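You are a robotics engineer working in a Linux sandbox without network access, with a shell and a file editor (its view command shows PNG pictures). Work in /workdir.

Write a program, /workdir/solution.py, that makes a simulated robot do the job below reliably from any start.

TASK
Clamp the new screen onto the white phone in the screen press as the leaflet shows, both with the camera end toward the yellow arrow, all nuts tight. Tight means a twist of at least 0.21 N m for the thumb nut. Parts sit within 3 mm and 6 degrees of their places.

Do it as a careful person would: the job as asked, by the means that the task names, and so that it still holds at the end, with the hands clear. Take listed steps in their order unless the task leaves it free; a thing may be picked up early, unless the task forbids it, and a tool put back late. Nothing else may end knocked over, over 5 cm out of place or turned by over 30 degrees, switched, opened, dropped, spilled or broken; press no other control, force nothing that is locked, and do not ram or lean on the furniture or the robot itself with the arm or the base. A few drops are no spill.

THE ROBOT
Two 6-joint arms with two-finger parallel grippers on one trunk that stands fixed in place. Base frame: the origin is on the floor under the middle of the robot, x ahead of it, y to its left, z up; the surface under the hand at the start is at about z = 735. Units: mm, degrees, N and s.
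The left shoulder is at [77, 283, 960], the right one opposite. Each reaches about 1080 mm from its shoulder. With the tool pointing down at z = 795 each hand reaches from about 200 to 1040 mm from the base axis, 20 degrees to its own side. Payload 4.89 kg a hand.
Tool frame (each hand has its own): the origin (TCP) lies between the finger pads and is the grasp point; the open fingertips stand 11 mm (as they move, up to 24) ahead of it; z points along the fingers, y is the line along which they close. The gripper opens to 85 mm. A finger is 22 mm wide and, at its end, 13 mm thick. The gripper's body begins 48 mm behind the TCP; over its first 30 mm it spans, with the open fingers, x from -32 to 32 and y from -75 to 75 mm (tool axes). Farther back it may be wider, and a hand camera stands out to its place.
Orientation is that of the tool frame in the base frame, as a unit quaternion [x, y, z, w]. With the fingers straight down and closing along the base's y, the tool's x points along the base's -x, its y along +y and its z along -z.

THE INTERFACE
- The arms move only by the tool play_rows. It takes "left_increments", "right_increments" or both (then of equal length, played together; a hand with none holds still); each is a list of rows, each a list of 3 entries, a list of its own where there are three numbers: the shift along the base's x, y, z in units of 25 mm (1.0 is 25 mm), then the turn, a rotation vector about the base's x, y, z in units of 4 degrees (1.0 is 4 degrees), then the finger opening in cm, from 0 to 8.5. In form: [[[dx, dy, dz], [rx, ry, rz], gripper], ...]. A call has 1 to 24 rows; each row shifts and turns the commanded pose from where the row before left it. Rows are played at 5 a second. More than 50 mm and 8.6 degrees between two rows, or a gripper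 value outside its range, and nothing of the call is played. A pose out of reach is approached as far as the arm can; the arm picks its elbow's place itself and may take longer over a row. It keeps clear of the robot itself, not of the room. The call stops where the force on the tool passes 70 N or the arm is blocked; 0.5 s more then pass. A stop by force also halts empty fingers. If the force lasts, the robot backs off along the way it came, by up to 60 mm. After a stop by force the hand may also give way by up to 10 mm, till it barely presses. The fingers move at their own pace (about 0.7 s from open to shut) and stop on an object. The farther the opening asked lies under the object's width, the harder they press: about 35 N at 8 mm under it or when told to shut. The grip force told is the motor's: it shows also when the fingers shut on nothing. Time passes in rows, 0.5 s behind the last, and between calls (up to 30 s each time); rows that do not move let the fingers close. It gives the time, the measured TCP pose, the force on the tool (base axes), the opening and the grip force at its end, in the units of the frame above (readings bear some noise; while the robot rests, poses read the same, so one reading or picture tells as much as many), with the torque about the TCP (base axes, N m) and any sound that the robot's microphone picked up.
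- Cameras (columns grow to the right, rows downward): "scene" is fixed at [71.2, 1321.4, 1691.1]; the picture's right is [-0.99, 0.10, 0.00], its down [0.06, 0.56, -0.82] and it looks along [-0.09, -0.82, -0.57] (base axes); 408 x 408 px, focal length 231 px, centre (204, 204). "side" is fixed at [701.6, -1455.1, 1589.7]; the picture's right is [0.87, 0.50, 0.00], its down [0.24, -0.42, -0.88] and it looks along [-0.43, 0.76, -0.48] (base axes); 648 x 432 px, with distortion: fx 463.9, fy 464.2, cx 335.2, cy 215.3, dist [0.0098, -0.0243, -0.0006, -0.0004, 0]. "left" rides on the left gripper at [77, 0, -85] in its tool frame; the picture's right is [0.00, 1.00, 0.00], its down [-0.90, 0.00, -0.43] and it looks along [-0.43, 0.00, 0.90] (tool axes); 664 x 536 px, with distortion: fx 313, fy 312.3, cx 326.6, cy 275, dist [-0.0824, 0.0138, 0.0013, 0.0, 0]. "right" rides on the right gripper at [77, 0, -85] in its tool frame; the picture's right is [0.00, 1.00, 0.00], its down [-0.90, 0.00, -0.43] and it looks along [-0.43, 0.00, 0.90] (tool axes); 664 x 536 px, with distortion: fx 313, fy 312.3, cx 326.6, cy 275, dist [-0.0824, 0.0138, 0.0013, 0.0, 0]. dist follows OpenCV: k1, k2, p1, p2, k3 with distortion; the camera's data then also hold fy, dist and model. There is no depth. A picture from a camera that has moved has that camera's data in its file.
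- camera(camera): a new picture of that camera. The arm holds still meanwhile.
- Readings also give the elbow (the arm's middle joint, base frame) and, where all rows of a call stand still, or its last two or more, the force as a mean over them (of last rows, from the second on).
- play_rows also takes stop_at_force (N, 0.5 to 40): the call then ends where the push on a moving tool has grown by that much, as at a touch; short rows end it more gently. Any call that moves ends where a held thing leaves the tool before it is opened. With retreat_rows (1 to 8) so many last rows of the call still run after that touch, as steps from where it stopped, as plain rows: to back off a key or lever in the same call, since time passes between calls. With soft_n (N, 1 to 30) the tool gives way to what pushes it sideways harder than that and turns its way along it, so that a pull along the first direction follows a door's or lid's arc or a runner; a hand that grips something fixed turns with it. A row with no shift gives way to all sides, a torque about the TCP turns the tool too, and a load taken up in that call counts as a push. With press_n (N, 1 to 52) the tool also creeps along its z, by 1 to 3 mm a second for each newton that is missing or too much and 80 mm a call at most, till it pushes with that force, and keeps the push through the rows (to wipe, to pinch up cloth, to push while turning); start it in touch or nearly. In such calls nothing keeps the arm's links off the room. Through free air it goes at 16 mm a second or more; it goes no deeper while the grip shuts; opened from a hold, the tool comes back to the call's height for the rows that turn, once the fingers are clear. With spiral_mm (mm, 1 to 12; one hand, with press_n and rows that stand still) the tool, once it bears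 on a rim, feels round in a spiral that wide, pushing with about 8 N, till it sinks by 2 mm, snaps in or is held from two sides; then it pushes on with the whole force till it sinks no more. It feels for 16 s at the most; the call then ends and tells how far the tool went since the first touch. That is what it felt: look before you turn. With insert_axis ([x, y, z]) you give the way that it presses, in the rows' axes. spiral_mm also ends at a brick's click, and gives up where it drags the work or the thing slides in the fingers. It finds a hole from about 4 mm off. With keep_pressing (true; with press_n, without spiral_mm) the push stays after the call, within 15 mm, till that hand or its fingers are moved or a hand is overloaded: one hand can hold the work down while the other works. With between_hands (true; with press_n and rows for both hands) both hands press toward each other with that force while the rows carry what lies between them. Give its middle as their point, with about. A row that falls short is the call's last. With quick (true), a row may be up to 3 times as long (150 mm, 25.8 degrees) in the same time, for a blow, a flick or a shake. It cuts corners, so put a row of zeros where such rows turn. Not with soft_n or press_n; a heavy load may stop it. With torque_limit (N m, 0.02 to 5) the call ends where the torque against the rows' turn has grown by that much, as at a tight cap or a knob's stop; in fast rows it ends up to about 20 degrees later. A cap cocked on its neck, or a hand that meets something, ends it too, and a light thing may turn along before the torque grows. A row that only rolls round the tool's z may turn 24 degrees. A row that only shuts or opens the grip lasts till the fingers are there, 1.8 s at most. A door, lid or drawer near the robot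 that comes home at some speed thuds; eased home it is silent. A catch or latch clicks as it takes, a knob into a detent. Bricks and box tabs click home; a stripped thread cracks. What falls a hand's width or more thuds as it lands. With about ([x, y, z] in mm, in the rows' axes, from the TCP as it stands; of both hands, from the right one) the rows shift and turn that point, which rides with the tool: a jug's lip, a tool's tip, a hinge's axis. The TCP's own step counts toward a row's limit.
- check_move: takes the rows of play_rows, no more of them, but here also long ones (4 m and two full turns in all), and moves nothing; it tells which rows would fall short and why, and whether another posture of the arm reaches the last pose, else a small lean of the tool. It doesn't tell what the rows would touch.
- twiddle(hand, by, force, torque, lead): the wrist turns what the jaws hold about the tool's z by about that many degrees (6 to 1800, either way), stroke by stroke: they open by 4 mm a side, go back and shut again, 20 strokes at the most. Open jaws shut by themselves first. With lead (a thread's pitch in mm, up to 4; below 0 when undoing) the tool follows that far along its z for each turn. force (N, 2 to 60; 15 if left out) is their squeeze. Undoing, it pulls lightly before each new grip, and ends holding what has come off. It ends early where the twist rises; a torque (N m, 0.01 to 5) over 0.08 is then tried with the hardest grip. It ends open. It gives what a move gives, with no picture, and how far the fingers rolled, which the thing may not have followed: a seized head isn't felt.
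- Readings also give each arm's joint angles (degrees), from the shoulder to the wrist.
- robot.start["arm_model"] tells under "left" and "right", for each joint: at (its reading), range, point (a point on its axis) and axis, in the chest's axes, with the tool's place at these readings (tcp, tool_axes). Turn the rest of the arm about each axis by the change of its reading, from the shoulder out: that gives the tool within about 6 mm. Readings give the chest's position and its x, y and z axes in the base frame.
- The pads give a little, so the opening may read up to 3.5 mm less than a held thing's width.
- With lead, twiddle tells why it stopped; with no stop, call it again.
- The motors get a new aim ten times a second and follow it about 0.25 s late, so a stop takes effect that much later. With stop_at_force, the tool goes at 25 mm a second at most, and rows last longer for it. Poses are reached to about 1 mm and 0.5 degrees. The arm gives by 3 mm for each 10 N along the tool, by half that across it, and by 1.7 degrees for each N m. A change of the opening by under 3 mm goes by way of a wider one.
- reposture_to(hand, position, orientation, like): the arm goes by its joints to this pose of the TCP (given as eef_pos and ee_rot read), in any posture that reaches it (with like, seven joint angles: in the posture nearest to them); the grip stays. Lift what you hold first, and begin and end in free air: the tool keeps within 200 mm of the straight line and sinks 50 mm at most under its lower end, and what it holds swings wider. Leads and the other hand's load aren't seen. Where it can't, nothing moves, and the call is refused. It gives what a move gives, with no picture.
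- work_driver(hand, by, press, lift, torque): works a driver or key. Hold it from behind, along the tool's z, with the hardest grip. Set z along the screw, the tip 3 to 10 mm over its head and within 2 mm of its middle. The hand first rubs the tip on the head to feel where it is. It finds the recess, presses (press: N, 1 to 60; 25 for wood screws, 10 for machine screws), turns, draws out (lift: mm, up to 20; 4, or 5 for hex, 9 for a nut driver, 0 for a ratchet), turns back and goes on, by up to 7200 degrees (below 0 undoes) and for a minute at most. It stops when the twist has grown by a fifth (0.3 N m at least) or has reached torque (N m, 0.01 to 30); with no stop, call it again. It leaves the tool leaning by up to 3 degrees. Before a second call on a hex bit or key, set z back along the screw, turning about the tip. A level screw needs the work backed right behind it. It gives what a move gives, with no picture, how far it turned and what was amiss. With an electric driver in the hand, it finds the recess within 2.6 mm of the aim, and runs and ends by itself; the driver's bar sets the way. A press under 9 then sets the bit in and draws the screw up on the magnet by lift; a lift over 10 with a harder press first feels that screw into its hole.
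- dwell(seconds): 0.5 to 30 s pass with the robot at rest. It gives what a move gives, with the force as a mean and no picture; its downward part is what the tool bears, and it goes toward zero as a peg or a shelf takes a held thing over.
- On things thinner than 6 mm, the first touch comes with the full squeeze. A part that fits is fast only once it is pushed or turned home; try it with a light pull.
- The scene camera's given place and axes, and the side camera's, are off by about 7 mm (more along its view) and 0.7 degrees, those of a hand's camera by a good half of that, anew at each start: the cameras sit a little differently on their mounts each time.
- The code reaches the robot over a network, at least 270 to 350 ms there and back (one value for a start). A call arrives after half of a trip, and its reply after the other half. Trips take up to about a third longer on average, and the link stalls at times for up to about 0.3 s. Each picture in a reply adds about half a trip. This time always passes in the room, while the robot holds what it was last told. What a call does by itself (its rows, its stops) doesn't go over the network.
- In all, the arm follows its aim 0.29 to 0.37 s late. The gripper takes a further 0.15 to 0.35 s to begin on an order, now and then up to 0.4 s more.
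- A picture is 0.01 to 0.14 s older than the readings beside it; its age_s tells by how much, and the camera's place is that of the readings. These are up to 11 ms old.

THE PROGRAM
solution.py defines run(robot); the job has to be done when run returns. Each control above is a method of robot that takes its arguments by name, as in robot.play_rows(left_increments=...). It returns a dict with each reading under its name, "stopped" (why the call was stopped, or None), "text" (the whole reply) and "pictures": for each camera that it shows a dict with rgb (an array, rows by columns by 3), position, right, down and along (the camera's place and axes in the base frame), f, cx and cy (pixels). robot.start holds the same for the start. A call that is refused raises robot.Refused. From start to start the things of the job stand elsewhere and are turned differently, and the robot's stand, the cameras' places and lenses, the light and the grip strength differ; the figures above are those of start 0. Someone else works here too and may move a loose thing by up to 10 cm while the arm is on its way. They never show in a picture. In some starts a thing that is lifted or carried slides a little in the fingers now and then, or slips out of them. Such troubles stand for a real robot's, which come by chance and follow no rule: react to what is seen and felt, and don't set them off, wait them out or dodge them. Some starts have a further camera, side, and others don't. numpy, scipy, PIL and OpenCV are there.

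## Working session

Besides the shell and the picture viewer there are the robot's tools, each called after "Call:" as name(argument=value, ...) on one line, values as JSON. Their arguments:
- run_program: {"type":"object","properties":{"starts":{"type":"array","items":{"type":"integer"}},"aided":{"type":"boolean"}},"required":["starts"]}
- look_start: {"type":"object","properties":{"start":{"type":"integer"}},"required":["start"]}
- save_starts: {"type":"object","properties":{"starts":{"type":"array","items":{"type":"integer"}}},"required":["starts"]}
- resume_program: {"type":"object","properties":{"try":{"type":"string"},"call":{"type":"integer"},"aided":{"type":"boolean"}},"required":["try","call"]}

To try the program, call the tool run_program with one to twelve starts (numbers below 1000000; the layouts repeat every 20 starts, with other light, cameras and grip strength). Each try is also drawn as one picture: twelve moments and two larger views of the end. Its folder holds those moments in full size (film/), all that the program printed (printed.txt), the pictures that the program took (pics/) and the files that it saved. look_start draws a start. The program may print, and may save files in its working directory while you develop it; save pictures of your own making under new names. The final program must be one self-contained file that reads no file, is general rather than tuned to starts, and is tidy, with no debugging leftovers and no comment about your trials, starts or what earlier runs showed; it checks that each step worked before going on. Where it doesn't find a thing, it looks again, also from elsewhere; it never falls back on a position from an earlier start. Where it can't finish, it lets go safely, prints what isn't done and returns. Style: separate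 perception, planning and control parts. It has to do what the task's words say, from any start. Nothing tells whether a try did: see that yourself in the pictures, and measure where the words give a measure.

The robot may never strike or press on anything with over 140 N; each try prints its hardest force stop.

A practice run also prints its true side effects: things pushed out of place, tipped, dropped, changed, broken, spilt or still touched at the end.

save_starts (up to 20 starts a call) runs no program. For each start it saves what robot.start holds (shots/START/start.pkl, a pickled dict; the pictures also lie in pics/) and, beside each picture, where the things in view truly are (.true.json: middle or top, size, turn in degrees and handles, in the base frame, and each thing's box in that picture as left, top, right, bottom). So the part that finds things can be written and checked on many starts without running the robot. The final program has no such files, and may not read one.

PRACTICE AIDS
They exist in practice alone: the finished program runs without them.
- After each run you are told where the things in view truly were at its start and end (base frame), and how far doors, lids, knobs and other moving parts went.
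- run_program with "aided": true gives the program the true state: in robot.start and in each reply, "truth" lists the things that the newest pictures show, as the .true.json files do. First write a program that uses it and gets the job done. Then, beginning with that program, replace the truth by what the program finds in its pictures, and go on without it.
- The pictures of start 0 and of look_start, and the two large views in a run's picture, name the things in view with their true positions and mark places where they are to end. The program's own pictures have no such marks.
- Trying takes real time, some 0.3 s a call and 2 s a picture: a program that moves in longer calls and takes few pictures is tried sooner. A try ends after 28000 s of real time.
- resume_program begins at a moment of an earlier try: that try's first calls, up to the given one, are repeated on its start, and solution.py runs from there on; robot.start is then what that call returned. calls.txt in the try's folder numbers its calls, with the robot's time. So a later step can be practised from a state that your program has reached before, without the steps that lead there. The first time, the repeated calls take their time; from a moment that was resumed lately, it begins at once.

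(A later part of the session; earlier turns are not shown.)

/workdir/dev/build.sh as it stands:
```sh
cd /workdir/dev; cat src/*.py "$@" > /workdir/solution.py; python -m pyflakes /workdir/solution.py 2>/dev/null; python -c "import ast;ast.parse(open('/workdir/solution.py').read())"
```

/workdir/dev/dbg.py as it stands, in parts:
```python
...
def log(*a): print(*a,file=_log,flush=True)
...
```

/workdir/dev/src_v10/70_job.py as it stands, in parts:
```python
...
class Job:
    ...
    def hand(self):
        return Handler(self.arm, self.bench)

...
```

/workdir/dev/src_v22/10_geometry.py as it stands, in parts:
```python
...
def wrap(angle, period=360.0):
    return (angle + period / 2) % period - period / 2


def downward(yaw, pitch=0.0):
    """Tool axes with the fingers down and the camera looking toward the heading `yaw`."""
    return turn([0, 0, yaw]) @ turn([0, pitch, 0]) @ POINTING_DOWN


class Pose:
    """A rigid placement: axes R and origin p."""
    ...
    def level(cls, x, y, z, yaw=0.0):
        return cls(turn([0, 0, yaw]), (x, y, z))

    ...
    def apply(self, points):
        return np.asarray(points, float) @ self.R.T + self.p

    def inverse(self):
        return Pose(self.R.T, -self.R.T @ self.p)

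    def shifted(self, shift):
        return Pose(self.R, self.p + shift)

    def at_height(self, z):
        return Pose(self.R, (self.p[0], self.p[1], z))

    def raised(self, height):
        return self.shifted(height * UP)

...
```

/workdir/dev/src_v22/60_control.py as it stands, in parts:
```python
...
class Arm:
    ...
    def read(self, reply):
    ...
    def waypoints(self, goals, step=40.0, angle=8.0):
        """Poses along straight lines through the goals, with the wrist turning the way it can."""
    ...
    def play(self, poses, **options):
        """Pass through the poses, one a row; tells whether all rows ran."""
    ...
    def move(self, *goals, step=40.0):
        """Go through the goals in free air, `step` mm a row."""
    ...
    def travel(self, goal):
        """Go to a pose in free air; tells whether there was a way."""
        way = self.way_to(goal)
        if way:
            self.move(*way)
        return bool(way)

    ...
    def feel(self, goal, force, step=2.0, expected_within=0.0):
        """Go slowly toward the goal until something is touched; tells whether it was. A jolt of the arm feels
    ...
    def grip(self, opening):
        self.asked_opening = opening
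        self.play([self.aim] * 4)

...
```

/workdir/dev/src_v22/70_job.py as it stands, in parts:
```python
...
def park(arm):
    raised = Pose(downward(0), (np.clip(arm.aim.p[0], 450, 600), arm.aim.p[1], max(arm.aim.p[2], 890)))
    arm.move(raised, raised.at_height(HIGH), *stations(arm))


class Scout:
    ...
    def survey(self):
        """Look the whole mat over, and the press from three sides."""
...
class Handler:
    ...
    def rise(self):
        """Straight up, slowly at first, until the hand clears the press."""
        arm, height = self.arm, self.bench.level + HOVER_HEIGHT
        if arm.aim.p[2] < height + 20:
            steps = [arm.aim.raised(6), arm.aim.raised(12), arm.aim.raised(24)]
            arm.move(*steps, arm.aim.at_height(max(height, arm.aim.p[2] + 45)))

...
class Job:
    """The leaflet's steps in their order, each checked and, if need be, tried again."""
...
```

```bash
cd /workdir; sed -n '100,260p' runs/032_start176/log.txt | cut -c1-200 | grep -vE "^\s+\[(gripped|lifted)" | head -130
```

```text
  [picked] #244 t=452.2 (507.0,64.1,771.5) y150.5 t0.3 F[-0.8 -0.4 -0.7] w=17.6 g=14.9  
  aim pic42 held [-0.32  0.09 14.83] d[ 0.15  0.01 -0.62][0.07 0.14 0.  ] q[0.92, 0.95] dpress [-0.32 -0.07  0.  ]
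  [pushed [-0.1  -0.28 -0.42]] #249 t=462.3 (409.1,-80.1,813.1) y-130.7 t0.4 F[1.9 3.4 3.2] w=17.6 g=15.3  
  seat pic43 q1.00 (0.0,0.0,0.0) y0.0 t0.0
== fit_part buffer #252 t=466.7
  hover pic44 buffer (599.8,183.8,748.7) y0.1 t0.4 h75 tilt0 Grasp c1.1
    glance pic44 n=5
  Grasp buffer (599.5,184.0,748.7) y0.1 t0.4 q0.95 h75 [ 0.    0.   13.64] tilt0 open31 depth10.7 cost1.1
  [down dz=[-0.19 -0.67 -0.07]] #260 t=482.7 (600.2,184.0,762.4) y-104.8 t0.1 F[ 0.1 -0.1 -0.5] w=31.2 g=0.0  
  [picked] #262 t=486.3 (599.7,183.7,772.4) y-104.8 t0.4 F[ 0.9  0.2 -0.7] w=18.8 g=17.9  
  aim pic45 held [-0.34 -0.03 14.29] d[ 0.12  0.3  -0.69][0.09 0.13 0.  ] q[0.92, 0.94] dpress [ 0.11  0.29 -0.  ]
    settle n=6 [ 0.51  0.55 -0.21]
  [pushed [ 0.71  0.95 -2.01]] #272 t=504.2 (331.1,7.4,811.0) y-115.5 t0.1 F[0.1 1.4 3.3] w=18.8 g=17.5  
  seat pic46 q1.00 (0.0,0.0,0.0) y0.0 t0.0
== fetch thumb nut #275 t=508.2
  hover pic47 thumb nut (344.9,-152.1,750.7) y-6.6 t1.4 h65 tilt0 Grasp c0.9
    glance pic47 n=4
  Grasp thumb nut (344.9,-152.6,750.7) y-7.2 t1.4 q0.97 h65 [ 0.    0.   11.25] tilt0 open38 depth12.7 cost0.9
    settle n=0 [-0.22 -0.14 -1.05]
  [down dz=[-0.58  0.08 -0.45]] #283 t=524.7 (345.1,-152.0,762.4) y-115.5 t0.1 F[ 0.3  0.5 -0.1] w=38.0 g=0.1  
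  [picked] #285 t=528.2 (345.0,-152.8,772.4) y-115.0 t0.1 F[ 0.6 -0.6 -0.9] w=27.3 g=20.4  
EXP DROP -13 -36 real 586
  silhouette thumb nut (-4.1,-39.9,14.8) y-70.7 t84.9 down=False q0.45 -> (368.8,-76.6,765.5) y-66.3 t84.9 down=False q0.60
  survey right pic54 press (369.9,-36.4,750.7) y4.4 t0.0 mount [ 3.58  3.91  5.41 -0.44  0.04 -0.24] unexpl 0
      thumb  (392.2,-205.7,750.7) y-8.4 t1.6 q0.94; thumb  (338.7,-225.7,750.7) y12.9 t1.7 q0.93; thumb  (284.5,-179.1,750.7) y2.0 t2.4 q0.88; thumb  (368.8,-76.6,765.5) y-66.3 t84.9 q0.60
   TRUTH [((-2.0, -45.0, 13.0), 90)] | seen [([-0.0, -46.0, 14.0], 85, False, 0.6)]
== fetch thumb nut #310 t=566.5
  hover pic55 thumb nut (368.8,-76.6,765.5) y-66.3 t84.9 h94 tilt0 Drag c19.8
    glance pic55 n=4
  Drag thumb nut (368.8,-76.6,765.5) y-66.3 t84.9 q0.60 h94 [  4.65 -59.82   0.  ] off0 depth12.0 cost19.8
  [  touch4 left 13.1] #321 t=594.0 (372.9,-81.4,808.6) y-85.6 t0.4 F[-0.7  0.2  0.9] w=0.2 g=16.9 stopped in row 2 (right hand): the force on the tool changed 
  [bears] #321 t=594.0 (372.9,-81.4,808.6) y-85.6 t0.4 F[-0.7  0.2  0.9] w=0.2 g=16.9 stopped in row 2 (right hand): the force on the tool changed 
  [wiped] #322 t=599.6 (376.2,-140.2,780.2) y-85.5 t0.1 F[-0.5  0.9  0.3] w=0.2 g=17.0  
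  silhouette thumb nut (3.2,-62.1,13.1) y149.9 t21.3 down=False q0.76 -> (376.7,-96.9,750.8) y148.3 t1.4 down=True q0.75
  survey right pic62 press (369.9,-36.3,750.7) y4.4 t0.0 mount [ 3.58  3.91  5.41 -0.44  0.04 -0.24] unexpl 0
      thumb  (392.3,-205.9,750.7) y-8.4 t1.6 q0.97; thumb  (338.8,-225.9,750.7) y13.2 t1.7 q0.94; thumb  (284.4,-179.0,750.7) y2.1 t2.4 q0.87; thumb  (376.7,-96.9,750.8) y148.3 t1.4 q0.75
   TRUTH [((2.0, -61.0, 7.0), 180)] | seen [([2.0, -61.0, 7.0], 1, True, 0.75)]
  hover pic63 thumb nut (376.7,-96.9,750.8) y148.3 t1.4 h4 tilt0 Drag c17.5
    glance pic63 n=4
  Drag thumb nut (376.7,-96.9,750.8) y148.3 t1.4 q0.75 h5 [  2.77 -34.89   0.  ] off0 depth12.0 cost17.5
  [  touch4 left 7.4] #354 t=672.4 (376.4,-97.2,788.8) y-175.1 t0.2 F[ 0.7  0.3 -0.1] w=0.0 g=14.2 stopped in row 2 (right hand): the force on the tool changed 
  [bears] #354 t=672.4 (376.4,-97.2,788.8) y-175.1 t0.2 F[ 0.7  0.3 -0.1] w=0.0 g=14.2 stopped in row 2 (right hand): the force on the tool changed 
  [wiped] #355 t=676.2 (378.8,-132.2,779.5) y-175.5 t0.1 F[ 0.5  0.8 -0.3] w=0.0 g=17.9  
  silhouette thumb nut (2.6,-77.0,5.5) y85.1 t52.5 down=False q0.70 -> (378.4,-112.9,756.2) y89.5 t52.5 down=False q0.60
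  survey right pic70 press (369.8,-36.3,750.7) y4.4 t0.0 mount [ 3.58  3.91  5.41 -0.44  0.04 -0.24] unexpl 0
      thumb  (392.1,-205.7,750.7) y-8.4 t1.6 q0.94; thumb  (338.5,-225.7,750.7) y13.4 t1.7 q0.92; thumb  (284.3,-178.9,750.7) y2.0 t2.4 q0.88; thumb  (378.4,-112.9,756.2) y89.5 t52.5 q0.60
   TRUTH [((2.0, -74.0, 1.0), 128)] | seen [([3.0, -71.0, 1.0], 52, False, 0.6)]
  hover pic71 thumb nut (392.1,-205.7,750.7) y-8.4 t1.6 h28 tilt0 Grasp c0.9
    glance pic71 n=4
  Grasp thumb nut (392.1,-206.2,750.7) y-8.5 t1.6 q1.00 h28 [ 0.    0.   11.25] tilt0 open38 depth12.7 cost0.9
  [down dz=[-0.65  0.12  0.25]] #387 t=737.2 (392.6,-205.8,761.7) y-152.5 t0.4 F[ 0.5 -0.1  0.4] w=38.5 g=0.2  
  [picked] #389 t=740.8 (392.4,-205.8,771.4) y-152.5 t0.1 F[-0.5  0.  -0.6] w=27.4 g=19.5  
EXP DROP -8 45 real 831
    off #401 [-0.88 -3.12  2.51] F[-0.8  0.5  0.2]
  silhouette thumb nut (-10.6,46.0,15.2) y27.7 t26.5 down=False q0.65 -> (358.0,9.5,764.6) y27.9 t2.5 down=False q0.75
  silhouette thumb nut (2.9,-77.7,3.2) y74.1 t56.6 down=False q0.74 -> (378.8,-113.6,753.9) y78.5 t56.6 down=False q0.60
  survey right pic78 press (369.9,-36.3,750.7) y4.5 t0.0 mount [ 3.58  3.91  5.41 -0.44  0.04 -0.24] unexpl 0
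      thumb  (338.7,-225.8,750.7) y13.7 t1.7 q0.94; thumb  (284.5,-179.1,750.7) y2.1 t2.4 q0.87; thumb  (358.0,9.5,764.6) y27.9 t2.5 q0.75; thumb  (378.8,-113.6,753.9) y78.5 t56.6 q0.60
   TRUTH [((-8.0, 46.0, 7.0), 0), ((2.0, -74.0, 1.0), 128)] | seen [([-8.0, 46.0, 7.0], 3, False, 0.75), ([3.0, -72.0, -1.0], 57, False, 0.6)]
== fetch thumb nut #414 t=779.7
  hover pic79 thumb nut (358.0,9.5,764.6) y27.9 t2.5 h4 tilt0 Drag c19.9
    glance pic79 n=4
  Drag thumb nut (358.0,9.4,764.6) y27.8 t2.5 q0.96 h4 [-4.59 59.82  0.  ] off4 depth12.0 cost18.4
    settle n=0 [-0.49  0.17  0.93]
  [  touch4 left 7.4] #424 t=819.1 (357.6,13.4,788.9) y-175.6 t0.1 F[0.5 0.4 1.4] w=0.0 g=12.3 stopped in row 3 (right hand): the force on the tool changed 
  [bears] #424 t=819.1 (357.6,13.4,788.9) y-175.6 t0.1 F[0.5 0.4 1.4] w=0.0 g=12.3 stopped in row 3 (right hand): the force on the tool changed 
  [wiped] #425 t=824.6 (353.8,73.4,767.6) y-175.6 t0.3 F[0.3 0.4 0. ] w=0.0 g=17.5  
    off #428 [ 1.14  2.76 -2.69] F[-0.2 -0.3  0. ]
  silhouette thumb nut (-4.3,80.7,2.1) y-45.4 t63.9 down=False q0.72 -> (359.4,43.8,752.8) y-40.9 t63.9 down=False q0.60
  silhouette thumb nut (2.9,-77.5,3.7) y65.5 t60.4 down=False q0.66 -> (378.9,-113.4,754.4) y70.0 t60.4 down=False q0.60
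  survey right pic86 press (369.9,-36.3,750.7) y4.5 t0.0 mount [ 3.58  3.91  5.41 -0.44  0.04 -0.24] unexpl 0
      thumb  (338.7,-225.9,750.7) y13.8 t1.7 q0.91; thumb  (284.3,-179.0,750.7) y2.0 t2.4 q0.90; thumb  (359.4,43.8,752.8) y-40.9 t63.9 q0.60; thumb  (378.9,-113.4,754.4) y70.0 t60.4 q0.60
   TRUTH [((-5.0, 74.0, -2.0), 63), ((2.0, -74.0, 0.0), 128)] | seen [([-5.0, 74.0, -1.0], 64, False, 0.6), ([3.0, -71.0, 0.0], 60, False, 0.6)]
  hover pic87 thumb nut (338.7,-225.9,750.7) y13.8 t1.7 h50 tilt0 Grasp c0.9
    glance pic87 n=4
  Grasp thumb nut (338.7,-226.1,750.7) y13.8 t1.7 q1.00 h50 [ 0.    0.   11.25] tilt0 open38 depth12.7 cost0.9
  [down dz=[0.1  0.27 0.04]] #455 t=887.2 (338.4,-226.0,761.9) y-129.9 t0.0 F[-0.4 -0.6  0.4] w=39.1 g=0.0  
  [picked] #457 t=891.0 (337.8,-225.9,772.4) y-129.9 t0.0 F[ 0.1  0.5 -0.7] w=27.5 g=19.4  
EXP DROP 2 44 real 998
  silhouette thumb nut (1.0,43.9,16.2) y-132.1 t35.3 down=False q0.68 -> (365.9,8.2,764.3) y-123.5 t0.7 down=False q0.78
  silhouette thumb nut (2.6,-77.4,4.7) y59.7 t54.8 down=False q0.71 -> (378.5,-113.2,755.3) y64.1 t54.8 down=False q0.60
  silhouette thumb nut (-4.1,80.5,1.9) y-109.4 t63.6 down=False q0.68 -> (359.6,43.6,752.6) y-104.9 t63.6 down=False q0.60
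  survey right pic94 press (369.9,-36.3,750.7) y4.4 t0.0 mount [ 3.58  3.91  5.41 -0.44  0.04 -0.24] unexpl 0
      thumb  (284.1,-179.4,750.7) y1.9 t2.2 q0.90; thumb  (365.9,8.2,764.3) y-123.5 t0.7 q0.78; thumb  (378.5,-113.2,755.3) y64.1 t54.8 q0.60; thumb  (359.6,43.6,752.6) y-104.9 t63.6 q0.60
   TRUTH [((-5.0, 74.0, -2.0), 63), ((-0.0, 44.0, 7.0), 0), ((2.0, -74.0, 0.0), 128)] | seen [([-1.0, 45.0, 7.0], 1, False, 0.78), ([3.0, -72.0, 1.0], 55, False, 0.6), ([-5.0, 74.0, -1.0], 64, False, 
== fetch thumb nut #482 t=930.7
  hover pic95 thumb nut (359.6,43.6,752.6) y-104.9 t63.6 h-100 tilt34 Grasp c9.1
    glance pic95 n=3
  Grasp thumb nut (359.6,43.6,752.6) y-104.9 t63.6 q0.60 h-100 [ 4.41  0.   16.45] tilt34 open38 depth12.7 cost8.7
  [down dz=[ 0.96  0.02 -0.19]] #493 t=982.9 (359.5,50.0,768.4) y79.8 t34.1 F[ 0.1 -0.1  0.7] w=38.1 g=0.1  
  [picked] #495 t=986.5 (358.7,49.3,778.2) y79.8 t34.1 F[ 0.4 -0.3 -1. ] w=25.8 g=18.4  
  [  touch4 left 6.5] #501 t=1005.3 (424.1,63.6,765.8) y-126.1 t30.0 F[-0.1  0.3  0.2] w=25.8 g=18.7 stopped in row 3 (right hand): the force on the tool changed 
  set aside (417.4,54.3,753.1) y54.0 t0.2
  silhouette thumb nut (2.9,-77.5,3.8) y89.5 t53.4 down=False q0.74 -> (378.8,-113.4,754.5) y93.9 t53.4 down=False q0.60
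  survey right pic102 press (369.9,-36.3,750.7) y4.4 t0.0 mount [ 3.58  3.91  5.41 -0.44  0.04 -0.24] unexpl 0
      thumb  (284.2,-179.3,750.7) y2.1 t2.2 q0.91; thumb  (417.0,54.4,750.7) y-4.5 t0.8 q0.86; thumb  (365.9,8.1,764.3) y-122.0 t0.7 q0.72; thumb  (378.8,-113.4,754.5) y93.9 t53.4 q0.60
   TRUTH [((-0.0, 44.0, 7.0), 0), ((2.0, -74.0, 0.0), 128), ((54.0, 87.0, -7.0), 0)] | seen [([54.0, 87.0, -7.0], 1, False, 0.86), ([-1.0, 45.0, 7.0], 1, False, 0.72), ([3.0, -72.0, -0.0], 53, False, 
  hover pic103 thumb nut (365.9,8.1,764.3) y-122.0 t0.7 h4 tilt0 Drag c22.8
    glance pic103 n=4
  Drag thumb nut (366.0,8.1,764.3) y-121.4 t0.7 q0.98 h4 [-4.66 59.82  0.  ] off4 depth12.0 cost20.8
  [  touch4 left 8.0] #535 t=1078.4 (366.0,12.2,788.8) y-175.5 t0.0 F[ 0.   0.1 -0.9] w=0.0 g=18.0 stopped in row 3 (right hand): the force on the tool changed 
  [bears] #535 t=1078.4 (366.0,12.2,788.8) y-175.5 t0.0 F[ 0.   0.1 -0.9] w=0.0 g=18.0 stopped in row 3 (right hand): the force on the tool changed 
  [wiped] #536 t=1083.8 (361.5,72.3,769.6) y-175.4 t0.0 F[-0.5  0.  -0.1] w=0.0 g=18.1  
  silhouette thumb nut (1.0,79.9,2.5) y-143.7 t61.6 down=False q0.73 -> (364.6,43.4,753.2) y-139.2 t61.6 down=False q0.60
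  silhouette thumb nut (2.5,-77.5,3.7) y73.8 t55.6 down=False q0.66 -> (378.3,-113.4,754.4) y78.2 t55.6 down=False q0.60
  survey right pic110 press (369.8,-36.4,750.7) y4.4 t0.0 mount [ 3.58  3.91  5.41 -0.44  0.04 -0.24] unexpl 0
      thumb  (284.3,-179.0,750.7) y2.1 t2.2 q0.89; thumb  (416.8,54.3,750.7) y-4.6 t0.8 q0.89; thumb  (364.6,43.4,753.2) y-139.2 t61.6 q0.60; thumb  (378.3,-113.4,754.4) y78.2 t55.6 q0.60
   TRUTH [((1.0, 74.0, -1.0), 58), ((2.0, -74.0, 0.0), 129), ((54.0, 87.0, -7.0), 0)] | seen [([54.0, 87.0, -7.0], 1, False, 0.89), ([1.0, 74.0, -1.0], 62, False, 0.6), ([3.0, -72.0, -0.0], 56, False,
  hover pic111 thumb nut (284.3,-179.0,750.7) y2.1 t2.2 h2 tilt0 Grasp c0.9
    glance pic111 n=4
  Grasp thumb nut (284.1,-179.4,750.7) y2.0 t2.2 q1.00 h2 [ 0.    0.   11.25] tilt0 open38 depth12.7 cost0.9
  [down dz=[-0.83 -0.16  0.04]] #567 t=1150.5 (284.9,-179.5,761.9) y-177.8 t0.2 F[ 0.1 -0.2 -0.1] w=37.7 g=0.1  
!! SETBACK #569 pic111 q[0.35, 0.63, 1.0, 0.0] the fingers did not close on the thumb nut
  [TAKE STOCK] #569 t=1154.5 (284.9,-179.4,761.9) y-177.8 t0.5 F[0.2 0.  0.1] w=38.3 g=0.0  
  silhouette thumb nut (0.8,80.1,3.0) y-104.7 t61.5 down=False q0.75 -> (364.5,43.6,753.7) y-100.2 t61.5 down=False q0.60
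  silhouette thumb nut (3.3,-76.8,5.3) y108.0 t49.6 down=False q0.67 -> (379.1,-112.7,756.0) y112.5 t49.6 down=False q0.60
  survey right pic118 press (369.9,-36.3,750.7) y4.4 t0.0 mount [ 3.58  3.91  5.41 -0.44  0.04 -0.24] unexpl 0
      thumb  (315.5,-238.9,750.7) y1.3 t1.4 q0.89; thumb  (416.9,54.3,750.7) y-4.6 t0.8 q0.88; thumb  (364.5,43.6,753.7) y-100.2 t61.5 q0.60; thumb  (379.1,-112.7,756.0) y112.5 t49.6 q0.60
   TRUTH [((1.0, 73.0, -1.0), 58), ((2.0, -74.0, 0.0), 129), ((54.0, 87.0, -7.0), 0)] | seen [([54.0, 87.0, -7.0], 1, False, 0.88), ([1.0, 74.0, -0.0], 61, False, 0.6), ([3.0, -72.0, 1.0], 50, False, 
  hover pic119 thumb nut (315.5,-238.9,750.7) y1.3 t1.4 h37 tilt0 Grasp c0.9
    glance pic119 n=4
  Grasp thumb nut (315.2,-239.1,750.7) y1.3 t1.4 q1.00 h37 [ 0.    0.   11.25] tilt0 open38 depth12.7 cost0.9
  [down dz=[-0.23 -0.04  0.44]] #600 t=1217.6 (315.4,-239.0,761.5) y-142.6 t0.0 F[0.  0.5 0.1] w=38.7 g=0.0  
  [picked] #602 t=1221.2 (315.3,-239.0,771.9) y-142.6 t0.0 F[ 0.  -0.2 -0.9] w=27.9 g=18.6  
  [  touch4 left 4.2] #608 t=1236.2 (478.5,-36.6,761.7) y-143.9 t0.1 F[0.3 0.7 0.2] w=27.9 g=19.1 stopped in row 3 (right hand): the force on the tool changed 
  set aside (478.3,-36.7,750.9) y0.1 t0.1
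END 612 119 1250.2
```

```bash
cd /workdir/dev; cat ed.py; cat dbg.py | head -80; cat > exp8.py <<'EOF'

def _jobrun(job):
    b=job.bench;arm=job.arm
    park(job.idle);job.scout.survey()
    for side,opts in ((1,dict(press_n=6,stop_at_force=12)),(-1,dict(press_n=6,stop_at_force=12))):
        start=b.press@Pose.level(0,0,0)
        p=b.press.apply([0,side*20,0]);way=b.press.R@np.array([side*60.,0,0])
        top=Pose(downward(wrap(b.press.yaw,180)),p).raised(130)
        arm.asked_opening=0.0
        arm.travel(top);arm.grip(0.0)
        arm.move(top.at_height(b.press.p[2]+40));arm.feel(top.at_height(b.press.p[2]+15),4)
        log('EXP start',arm.pose.p,arm.force)
        way=b.press.R@np.array([36,side*26.,0]);way*=1.3
        try:
            ok=arm.play(arm.waypoints([arm.aim,arm.aim,arm.aim.shifted(way)],3),**opts)
            log('EXP',ok,b.press.inverse().apply(arm.pose.p),arm.force,arm.reply['stopped'])
        except job.robot.Refused as e: log('EXP refused',e)
        arm.aim=arm.pose;job.hand.rise()
Job.run=_jobrun
EOF
bash build.sh dbg.py exp8.py
```

```text
def sub(f,a,b):
    f='/workdir/dev/src/'+f;s=open(f).read();assert s.count(a)==1,(f,a,s.count(a));open(f,'w').write(s.replace(a,b))
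def cut(f,a,z,b=''):
    f='/workdir/dev/src/'+f;s=open(f).read();assert s.count(a)==1,(f,a,s.count(a));i=s.index(a);j=s.index(z,i+1) if z else len(s);open(f,'w').write(s[:i]+b+s[j:])

import pickle,time,traceback,re
np.set_printoptions(precision=2,suppress=True,linewidth=170)
_log=open('log.txt','w');_n=[0];_calls=[0];_J=[None]
def ps(p): return f"({p.p[0]:.1f},{p.p[1]:.1f},{p.p[2]:.1f}) y{p.yaw:.1f} t{p.tilt:.1f}"
def log(*a): print(*a,file=_log,flush=True)
def _extra(a): return [l for l in a.reply['text'].split('\n') if not l.startswith(('left','right','chest','clock','stopped','stops so'))] or ''
def st(a,tag): log(f"  [{tag}] #{_calls[0]} t={a.reply['clock']} {ps(a.pose)} F{a.force} w={a.opening} g={a.reply[a.side+'_gripper_force']}", (a.reply['stopped'] or '')[:60 if 'changed by' in (a.reply['stopped'] or '') else 300], _extra(a))
class _R:
    def __init__(s,r): s._r=r;s.start=r.start;s.Refused=r.Refused
    def __getattr__(s,k):
        f=getattr(s._r,k)
        def g(**kw):
            _calls[0]+=1;o=f(**kw)
            if k=='camera':
                _n[0]+=1;a=_J[0].arm;b=_J[0].bench
                pickle.dump({**a.reply,**o,'mount':a.mount.values,'press':(b.press.R,b.press.p) if b and b.press else None,'held':(a.held.kind.name,a.held.pose.R,a.held.pose.p) if a.held else None},open(f'v{_n[0]:03d}.pkl','wb'))
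            if k!='check_move' and k!='camera' and any('sound' in x or 'hear' in x for x in o): log('    SOUND',_calls[0],[(x,o[x]) for x in o if 'sound' in x or 'hear' in x])
            if k!='check_move' and ('passed its limit' in (o.get('stopped') or '') or 'hardest press' in o.get('text','')): log('    HARD',_calls[0],k,o['text'][-330:].replace('\n',' | '))
            if k=='check_move' and any('fall short' in x for x in o): log('    check_move:',o['text'][:110].replace('\n',' '))
            return o
        return g
def _wrap(cls,name,after=None,before=None):
    f=getattr(cls,name)
    def g(s,*a,**k):
        if before: before(s,*a,**k)
        r=f(s,*a,**k)
        if after: after(s,r,*a,**k)
        return r
    setattr(cls,name,g)
def _things(b): return '; '.join(f'{t.kind.name[:6]} {ps(t.pose)} q{t.quality:.2f}' for t in b.loose)
_wrap(Job,'__init__',lambda s,r,*a:_J.__setitem__(0,s))
_wrap(Job,'persist',before=lambda s,step,seat:log(f'== {step.__name__} {seat.kind.name} #{_calls[0]} t={s.arm.reply["clock"]}'))
_wrap(Job,'take_stock',before=lambda s,seat:st(s.arm,'TAKE STOCK'))
_wrap(Scout,'survey',lambda s,r,*a:log(f'  survey {s.arm.side} pic{_n[0]} press {ps(s.bench.press)} mount {s.arm.mount.values-s.arm.mount.nominal} unexpl {int(s.bench.unexplained.sum()*2.25)}\n     ',_things(s.bench)))
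_wrap(Scout,'check_seat',lambda s,r,seat:log(f'  seat pic{_n[0]} q{r.quality:.2f} {ps(s.bench.placed(seat).pose.inverse()@r.pose)}'))
_wrap(Handler,'hover',lambda s,r,g:log(f'  hover pic{_n[0]+1} {g.thing.kind.name} {ps(g.thing.pose)} h{g.pose.heading:.0f} tilt{g.pose.tilt:.0f} {type(g).__name__} c{g.cost:.1f}'))
_wrap(Handler,'reach_down',lambda s,r,g:st(s.arm,f'down dz={(g.pose.inverse()@s.arm.pose).p}'),lambda s,g:log(f'  {type(g).__name__} {g.thing.kind.name} {ps(g.thing.pose)} q{g.thing.quality:.2f} h{g.pose.heading:.0f} {g.held().pose.p if isinstance(g,Grasp) else g.way} tilt{g.pose.tilt:.0f} open{g.opening:.0f} depth{g.depth:.1f} cost{g.cost:.1f}'))
_wrap(Handler,'pick',lambda s,r,g:st(s.arm,'picked'))
_wrap(Handler,'set_aside',lambda s,r,o,**k:log('  set aside',ps(s.bench.loose[-1].pose)))
_h=[None]
_wrap(Handler,'aim_at',lambda s,r,seat:log(f'  aim pic{_n[0]} held {s.arm.held.pose.p} d{(_h[0].inverse()@s.arm.held.pose).p}{turn_vector((_h[0].inverse()@s.arm.held.pose).R)} q{_q[-2:]} dpress {s.bench.press.p-_h[1].p}'),lambda s,seat:_h.__setitem__(slice(None),[s.arm.held.pose,s.bench.press]))
_wrap(Handler,'push_home',lambda s,r,g,e:st(s.arm,f'pushed {s.arm.pose.p-g.p}'))
_wrap(Arm,'feel',lambda s,r,g,f,**k:r and st(s,f'  touch{f} left {s.pose.p[2]-g.p[2]:.1f}'))
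_wrap(Arm,'feel_for_hole',lambda s,r:st(s,'spiral'))
_wrap(Arm,'twiddle',lambda s,r,by,k:st(s,f'twiddle {by:.0f} {k} T{s.reply[s.side+"_torque"]}'))
_wrap(Arm,'settle',lambda s,r,g,*a:(_calls[0]-_c0[0]>3 or np.linalg.norm(s.pose.p-g.p)>1) and log(f'    settle n={_calls[0]-_c0[0]} {s.pose.p-g.p}'),lambda s,g,*a:_c0.__setitem__(0,_calls[0]));_c0=[0]
_wrap(Arm,'trim',before=lambda s:s.aim.gap_to(s.pose)[0]>3.5 and log(f'    off #{_calls[0]} {s.pose.p-s.aim.p} F{s.force}'))
_wrap(Handler,'shove',lambda s,r,g:st(s.arm,'shoved'))
_wrap(Handler,'catches_on_guides',lambda s,r,h:st(s.arm,f'guides pic{_n[0]} caught={r} q{_q[-2:]} {turn_vector(s.arm.load().pose.R.T@_L[0].pose.R)}'));_L=[None]
_wrap(Handler,'measure_load',lambda s,r,v:_L.__setitem__(0,r))
_wrap(Bench,'checked',lambda s,r,t:log(f'  silhouette {t.kind.name} {ps(s.press.inverse()@t.pose)} down={t.is_face_down} q{t.quality:.2f} ->',r and f'{ps(r.pose)} down={r.is_face_down} q{r.quality:.2f}'))
_wrap(Job,'tighten',lambda s,r,seat:log(f'  GAVE {r:.2f}'))
_wrap(Job,'employ',lambda s,r,a,i:log('ARM',a.side))
_wrap(Scout,'glance',lambda s,r:log(f'    glance pic{_n[0]} n={len(s.bench.loose)}'))
_q=[];_fp=fit_pose
def fit_pose(*a,**k):
    r=_fp(*a,**k);_q.append(round(float(r.quality),2));del _q[:-4];return r
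_si=Setback.__init__
def _sinit(s,m): _si(s,m);log(f'!! SETBACK #{_calls[0]} pic{_n[0]} q{_q}',m)
Setback.__init__=_sinit
_run=run
def run(robot):
    try:_run(_R(robot))
    except Exception: log(traceback.format_exc());raise
    log('END',_calls[0],_n[0],_J[0].arm.reply['clock'])
_wrap(Handler,'draw_out',before=lambda s,g:log(f'  Drag {g.thing.kind.name} {ps(g.thing.pose)} q{g.thing.quality:.2f} h{g.pose.heading:.0f} {g.way} off{np.linalg.norm((g.top.p-g.thing.middle)[:2]):.0f} depth{g.depth:.1f} cost{g.cost:.1f}'))
_wrap(Arm,'wipe',lambda s,r,w,f:st(s,'wiped'),lambda s,w,f:st(s,'bears'))
```

Call:
run_program(starts=[13], aided=true)

```text
start 13: the program ran to its end; ended at 97 s after 43 calls; force stops 0; side effects: none; picture: runs/033_start13/film.png
truly, at the start (base frame, mm): screen press base middle [390.0, -41.0, 774.0], turned -91.0 degrees; red rubber bed middle [502.0, 155.0, 744.0], turned -60.0 degrees; white phone body middle [555.0, 40.0, 747.0], turned -90.0 degrees; new screen middle [555.0, -50.0, 745.0], turned -90.0 degrees; yellow rubber pad middle [574.0, -120.0, 746.0], turned 87.0 degrees; pressure plate middle [572.0, -243.0, 749.0], turned 63.0 degrees; cross bar middle [375.0, 165.0, 741.0], turned -90.0 degrees; cross bar middle [354.0, 96.0, 741.0], turned -86.0 degrees; rubber buffer middle [257.0, 72.0, 742.0], turned 145.0 degrees; rubber buffer middle [292.0, 156.0, 743.0], turned 172.0 degrees; rubber buffer middle [304.0, -194.0, 743.0], turned 6.0 degrees; rubber buffer middle [443.0, 63.0, 743.0], turned 17.0 degrees; thumb nut middle [316.0, -146.0, 744.0], turned 15.0 degrees; thumb nut middle [372.0, -231.0, 744.0], turned -38.0 degrees; thumb nut middle [428.0, -153.0, 744.0], turned -17.0 degrees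; thumb nut middle [446.0, -206.0, 744.0], turned -102.0 degrees
truly, at the end (base frame, mm): screen press base middle [390.0, -41.0, 774.0], turned -91.0 degrees; red rubber bed middle [502.0, 155.0, 744.0], turned -60.0 degrees; white phone body middle [555.0, 40.0, 747.0], turned -90.0 degrees; new screen middle [555.0, -50.0, 745.0], turned -90.0 degrees; yellow rubber pad middle [574.0, -120.0, 746.0], turned 87.0 degrees; pressure plate middle [572.0, -243.0, 749.0], turned 63.0 degrees; cross bar middle [375.0, 165.0, 741.0], turned -90.0 degrees; cross bar middle [354.0, 96.0, 741.0], turned -86.0 degrees; rubber buffer middle [257.0, 72.0, 742.0], turned 145.0 degrees; rubber buffer middle [292.0, 156.0, 743.0], turned 172.0 degrees; rubber buffer middle [304.0, -194.0, 743.0], turned 6.0 degrees; rubber buffer middle [443.0, 63.0, 743.0], turned 17.0 degrees; thumb nut middle [316.0, -146.0, 744.0], turned 15.0 degrees; thumb nut middle [372.0, -231.0, 744.0], turned -38.0 degrees; thumb nut middle [428.0, -153.0, 744.0], turned -17.0 degrees; thumb nut middle [446.0, -206.0, 744.0], turned -102.0 degrees
The screen is clamped onto the phone and all four nuts are tight.
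```

```bash
cd /workdir; grep -E "EXP|SETBACK|touch" runs/033_start13/log.txt | cut -c1-330
```

```text
  [  touch4 left 9.0] #29 t=63.1 (390.2,-21.8,775.0) y178.6 t0.2 F[0.3 0.5 1.2] w=0.0 g=21.1 stopped in row 3 (right hand): the force on the tool changed 
EXP start [390.2 -21.8 775. ] [0.3 0.5 1.2]
EXP False [ 0.56 20.   23.98] [-1.1 -0.5  1.9] stopped in row 5 (right hand): the force on the tool changed by as much as was asked; the commanded pose now lies on the row's line, as far along as the tool got
  [  touch4 left 9.0] #37 t=78.0 (389.4,-60.9,775.0) y178.6 t0.3 F[-1.  -0.5  0.7] w=0.0 g=20.9 stopped in row 3 (right hand): the force on the tool changed 
EXP start [389.4 -60.9 775. ] [-1.  -0.5  0.7]
EXP False [ 15.51 -30.35  23.78] [-1.2 -0.5  0.1] stopped in row 12 (right hand): the force on the tool changed by as much as was asked; the commanded pose now lies on the row's line, as far along as the tool got
```

```bash
cd /workdir/dev; python - <<'EOF'
s=open('exp8.py').read()
s=s.replace("((1,dict(press_n=6,stop_at_force=12)),(-1,dict(press_n=6,stop_at_force=12)))","((1,dict(press_n=6,stop_at_force=20)),(-1,dict(press_n=6,stop_at_force=20)),(1,dict(press_n=6,stop_at_force=17)),(-1,dict(press_n=6,stop_at_force=17)))")
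s=s.replace("arm.aim=arm.pose;job.hand.rise()","arm.aim=arm.pose;job.hand.rise()\n    job.scout.survey()")
open('exp8.py','w').write(s)
EOF
bash build.sh dbg.py exp8.py
```

```text
(no output)
```

Call:
run_program(starts=[13], aided=true)

```text
start 13: the program ran to its end; ended at 163 s after 78 calls; force stops 0; side effects: none; picture: runs/034_start13/film.png
truly, at the start (base frame, mm): screen press base middle [390.0, -41.0, 774.0], turned -91.0 degrees; red rubber bed middle [502.0, 155.0, 744.0], turned -60.0 degrees; white phone body middle [555.0, 40.0, 747.0], turned -90.0 degrees; new screen middle [555.0, -50.0, 745.0], turned -90.0 degrees; yellow rubber pad middle [574.0, -120.0, 746.0], turned 87.0 degrees; pressure plate middle [572.0, -243.0, 749.0], turned 63.0 degrees; cross bar middle [375.0, 165.0, 741.0], turned -90.0 degrees; cross bar middle [354.0, 96.0, 741.0], turned -86.0 degrees; rubber buffer middle [257.0, 72.0, 742.0], turned 145.0 degrees; rubber buffer middle [292.0, 156.0, 743.0], turned 172.0 degrees; rubber buffer middle [304.0, -194.0, 743.0], turned 6.0 degrees; rubber buffer middle [443.0, 63.0, 743.0], turned 17.0 degrees; thumb nut middle [316.0, -146.0, 744.0], turned 15.0 degrees; thumb nut middle [372.0, -231.0, 744.0], turned -38.0 degrees; thumb nut middle [428.0, -153.0, 744.0], turned -17.0 degrees; thumb nut middle [446.0, -206.0, 744.0], turned -102.0 degrees
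truly, at the end (base frame, mm): screen press base middle [390.0, -42.0, 774.0], turned -91.0 degrees; red rubber bed middle [502.0, 155.0, 744.0], turned -60.0 degrees; white phone body middle [555.0, 40.0, 747.0], turned -90.0 degrees; new screen middle [555.0, -50.0, 745.0], turned -90.0 degrees; yellow rubber pad middle [574.0, -120.0, 746.0], turned 87.0 degrees; pressure plate middle [572.0, -243.0, 749.0], turned 63.0 degrees; cross bar middle [375.0, 165.0, 741.0], turned -90.0 degrees; cross bar middle [354.0, 96.0, 741.0], turned -86.0 degrees; rubber buffer middle [257.0, 72.0, 742.0], turned 145.0 degrees; rubber buffer middle [292.0, 156.0, 743.0], turned 172.0 degrees; rubber buffer middle [304.0, -194.0, 743.0], turned 6.0 degrees; rubber buffer middle [443.0, 63.0, 743.0], turned 17.0 degrees; thumb nut middle [316.0, -146.0, 744.0], turned 15.0 degrees; thumb nut middle [372.0, -231.0, 744.0], turned -38.0 degrees; thumb nut middle [428.0, -153.0, 744.0], turned -17.0 degrees; thumb nut middle [446.0, -206.0, 744.0], turned -102.0 degrees
The screen is clamped onto the phone and all four nuts are tight.
```

```bash
cd /workdir; grep -E "EXP|SETBACK|touch|survey" runs/034_start13/log.txt | cut -c1-230
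```

```text
  survey right pic7 press (389.6,-41.3,751.0) y-1.5 t0.0 mount [ 2.14 -1.2   3.6   0.19 -1.02  0.16] unexpl 0
  [  touch4 left 9.0] #29 t=62.7 (390.9,-20.9,775.0) y178.6 t0.2 F[-0.1  0.2  0.5] w=0.0 g=20.2 stopped in row 3 (right hand): the force on the tool changed 
EXP start [390.9 -20.9 775. ] [-0.1  0.2  0.5]
EXP False [15.4  30.62 23.78] [-1.4 -0.3  1.1] stopped in row 12 (right hand): the force on the tool changed by as much as was asked; the commanded pose now lies on the row's line, as far along as the tool got
  [  touch4 left 8.9] #37 t=78.9 (388.7,-61.0,774.9) y178.6 t0.1 F[-0.8 -0.3  0.3] w=0.0 g=20.5 stopped in row 3 (right hand): the force on the tool changed 
EXP start [388.7 -61.  774.9] [-0.8 -0.3  0.3]
EXP False [ 16.06 -30.59  23.88] [ 0.2 -0.5 -0.4] stopped in row 13 (right hand): the force on the tool changed by as much as was asked; the commanded pose now lies on the row's line, as far along as the tool got
  [  touch4 left 9.0] #45 t=95.0 (389.4,-21.5,775.0) y178.6 t0.1 F[ 0.1 -0.6  0.5] w=0.0 g=21.5 stopped in row 3 (right hand): the force on the tool changed 
EXP start [389.4 -21.5 775. ] [ 0.1 -0.6  0.5]
EXP False [ 0.66 20.24 23.88] [ 0.7 -1.1  1.4] stopped in row 5 (right hand): the force on the tool changed by as much as was asked; the commanded pose now lies on the row's line, as far along as the tool got
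  [  touch4 left 9.0] #53 t=109.9 (389.2,-60.7,775.0) y178.6 t0.1 F[ 0.6 -0.4  0.5] w=0.0 g=21.1 stopped in row 3 (right hand): the force on the tool changed 
EXP start [389.2 -60.7 775. ] [ 0.6 -0.4  0.5]
EXP False [  2.1  -20.84  23.88] [-0.2 -0.2  0.9] stopped in row 5 (right hand): the force on the tool changed by as much as was asked; the commanded pose now lies on the row's line, as far along as the tool got
  survey right pic14 press (390.0,-41.9,751.0) y-1.3 t0.0 mount [ 2.14 -1.2   3.6   0.19 -1.02  0.16] unexpl 0
```

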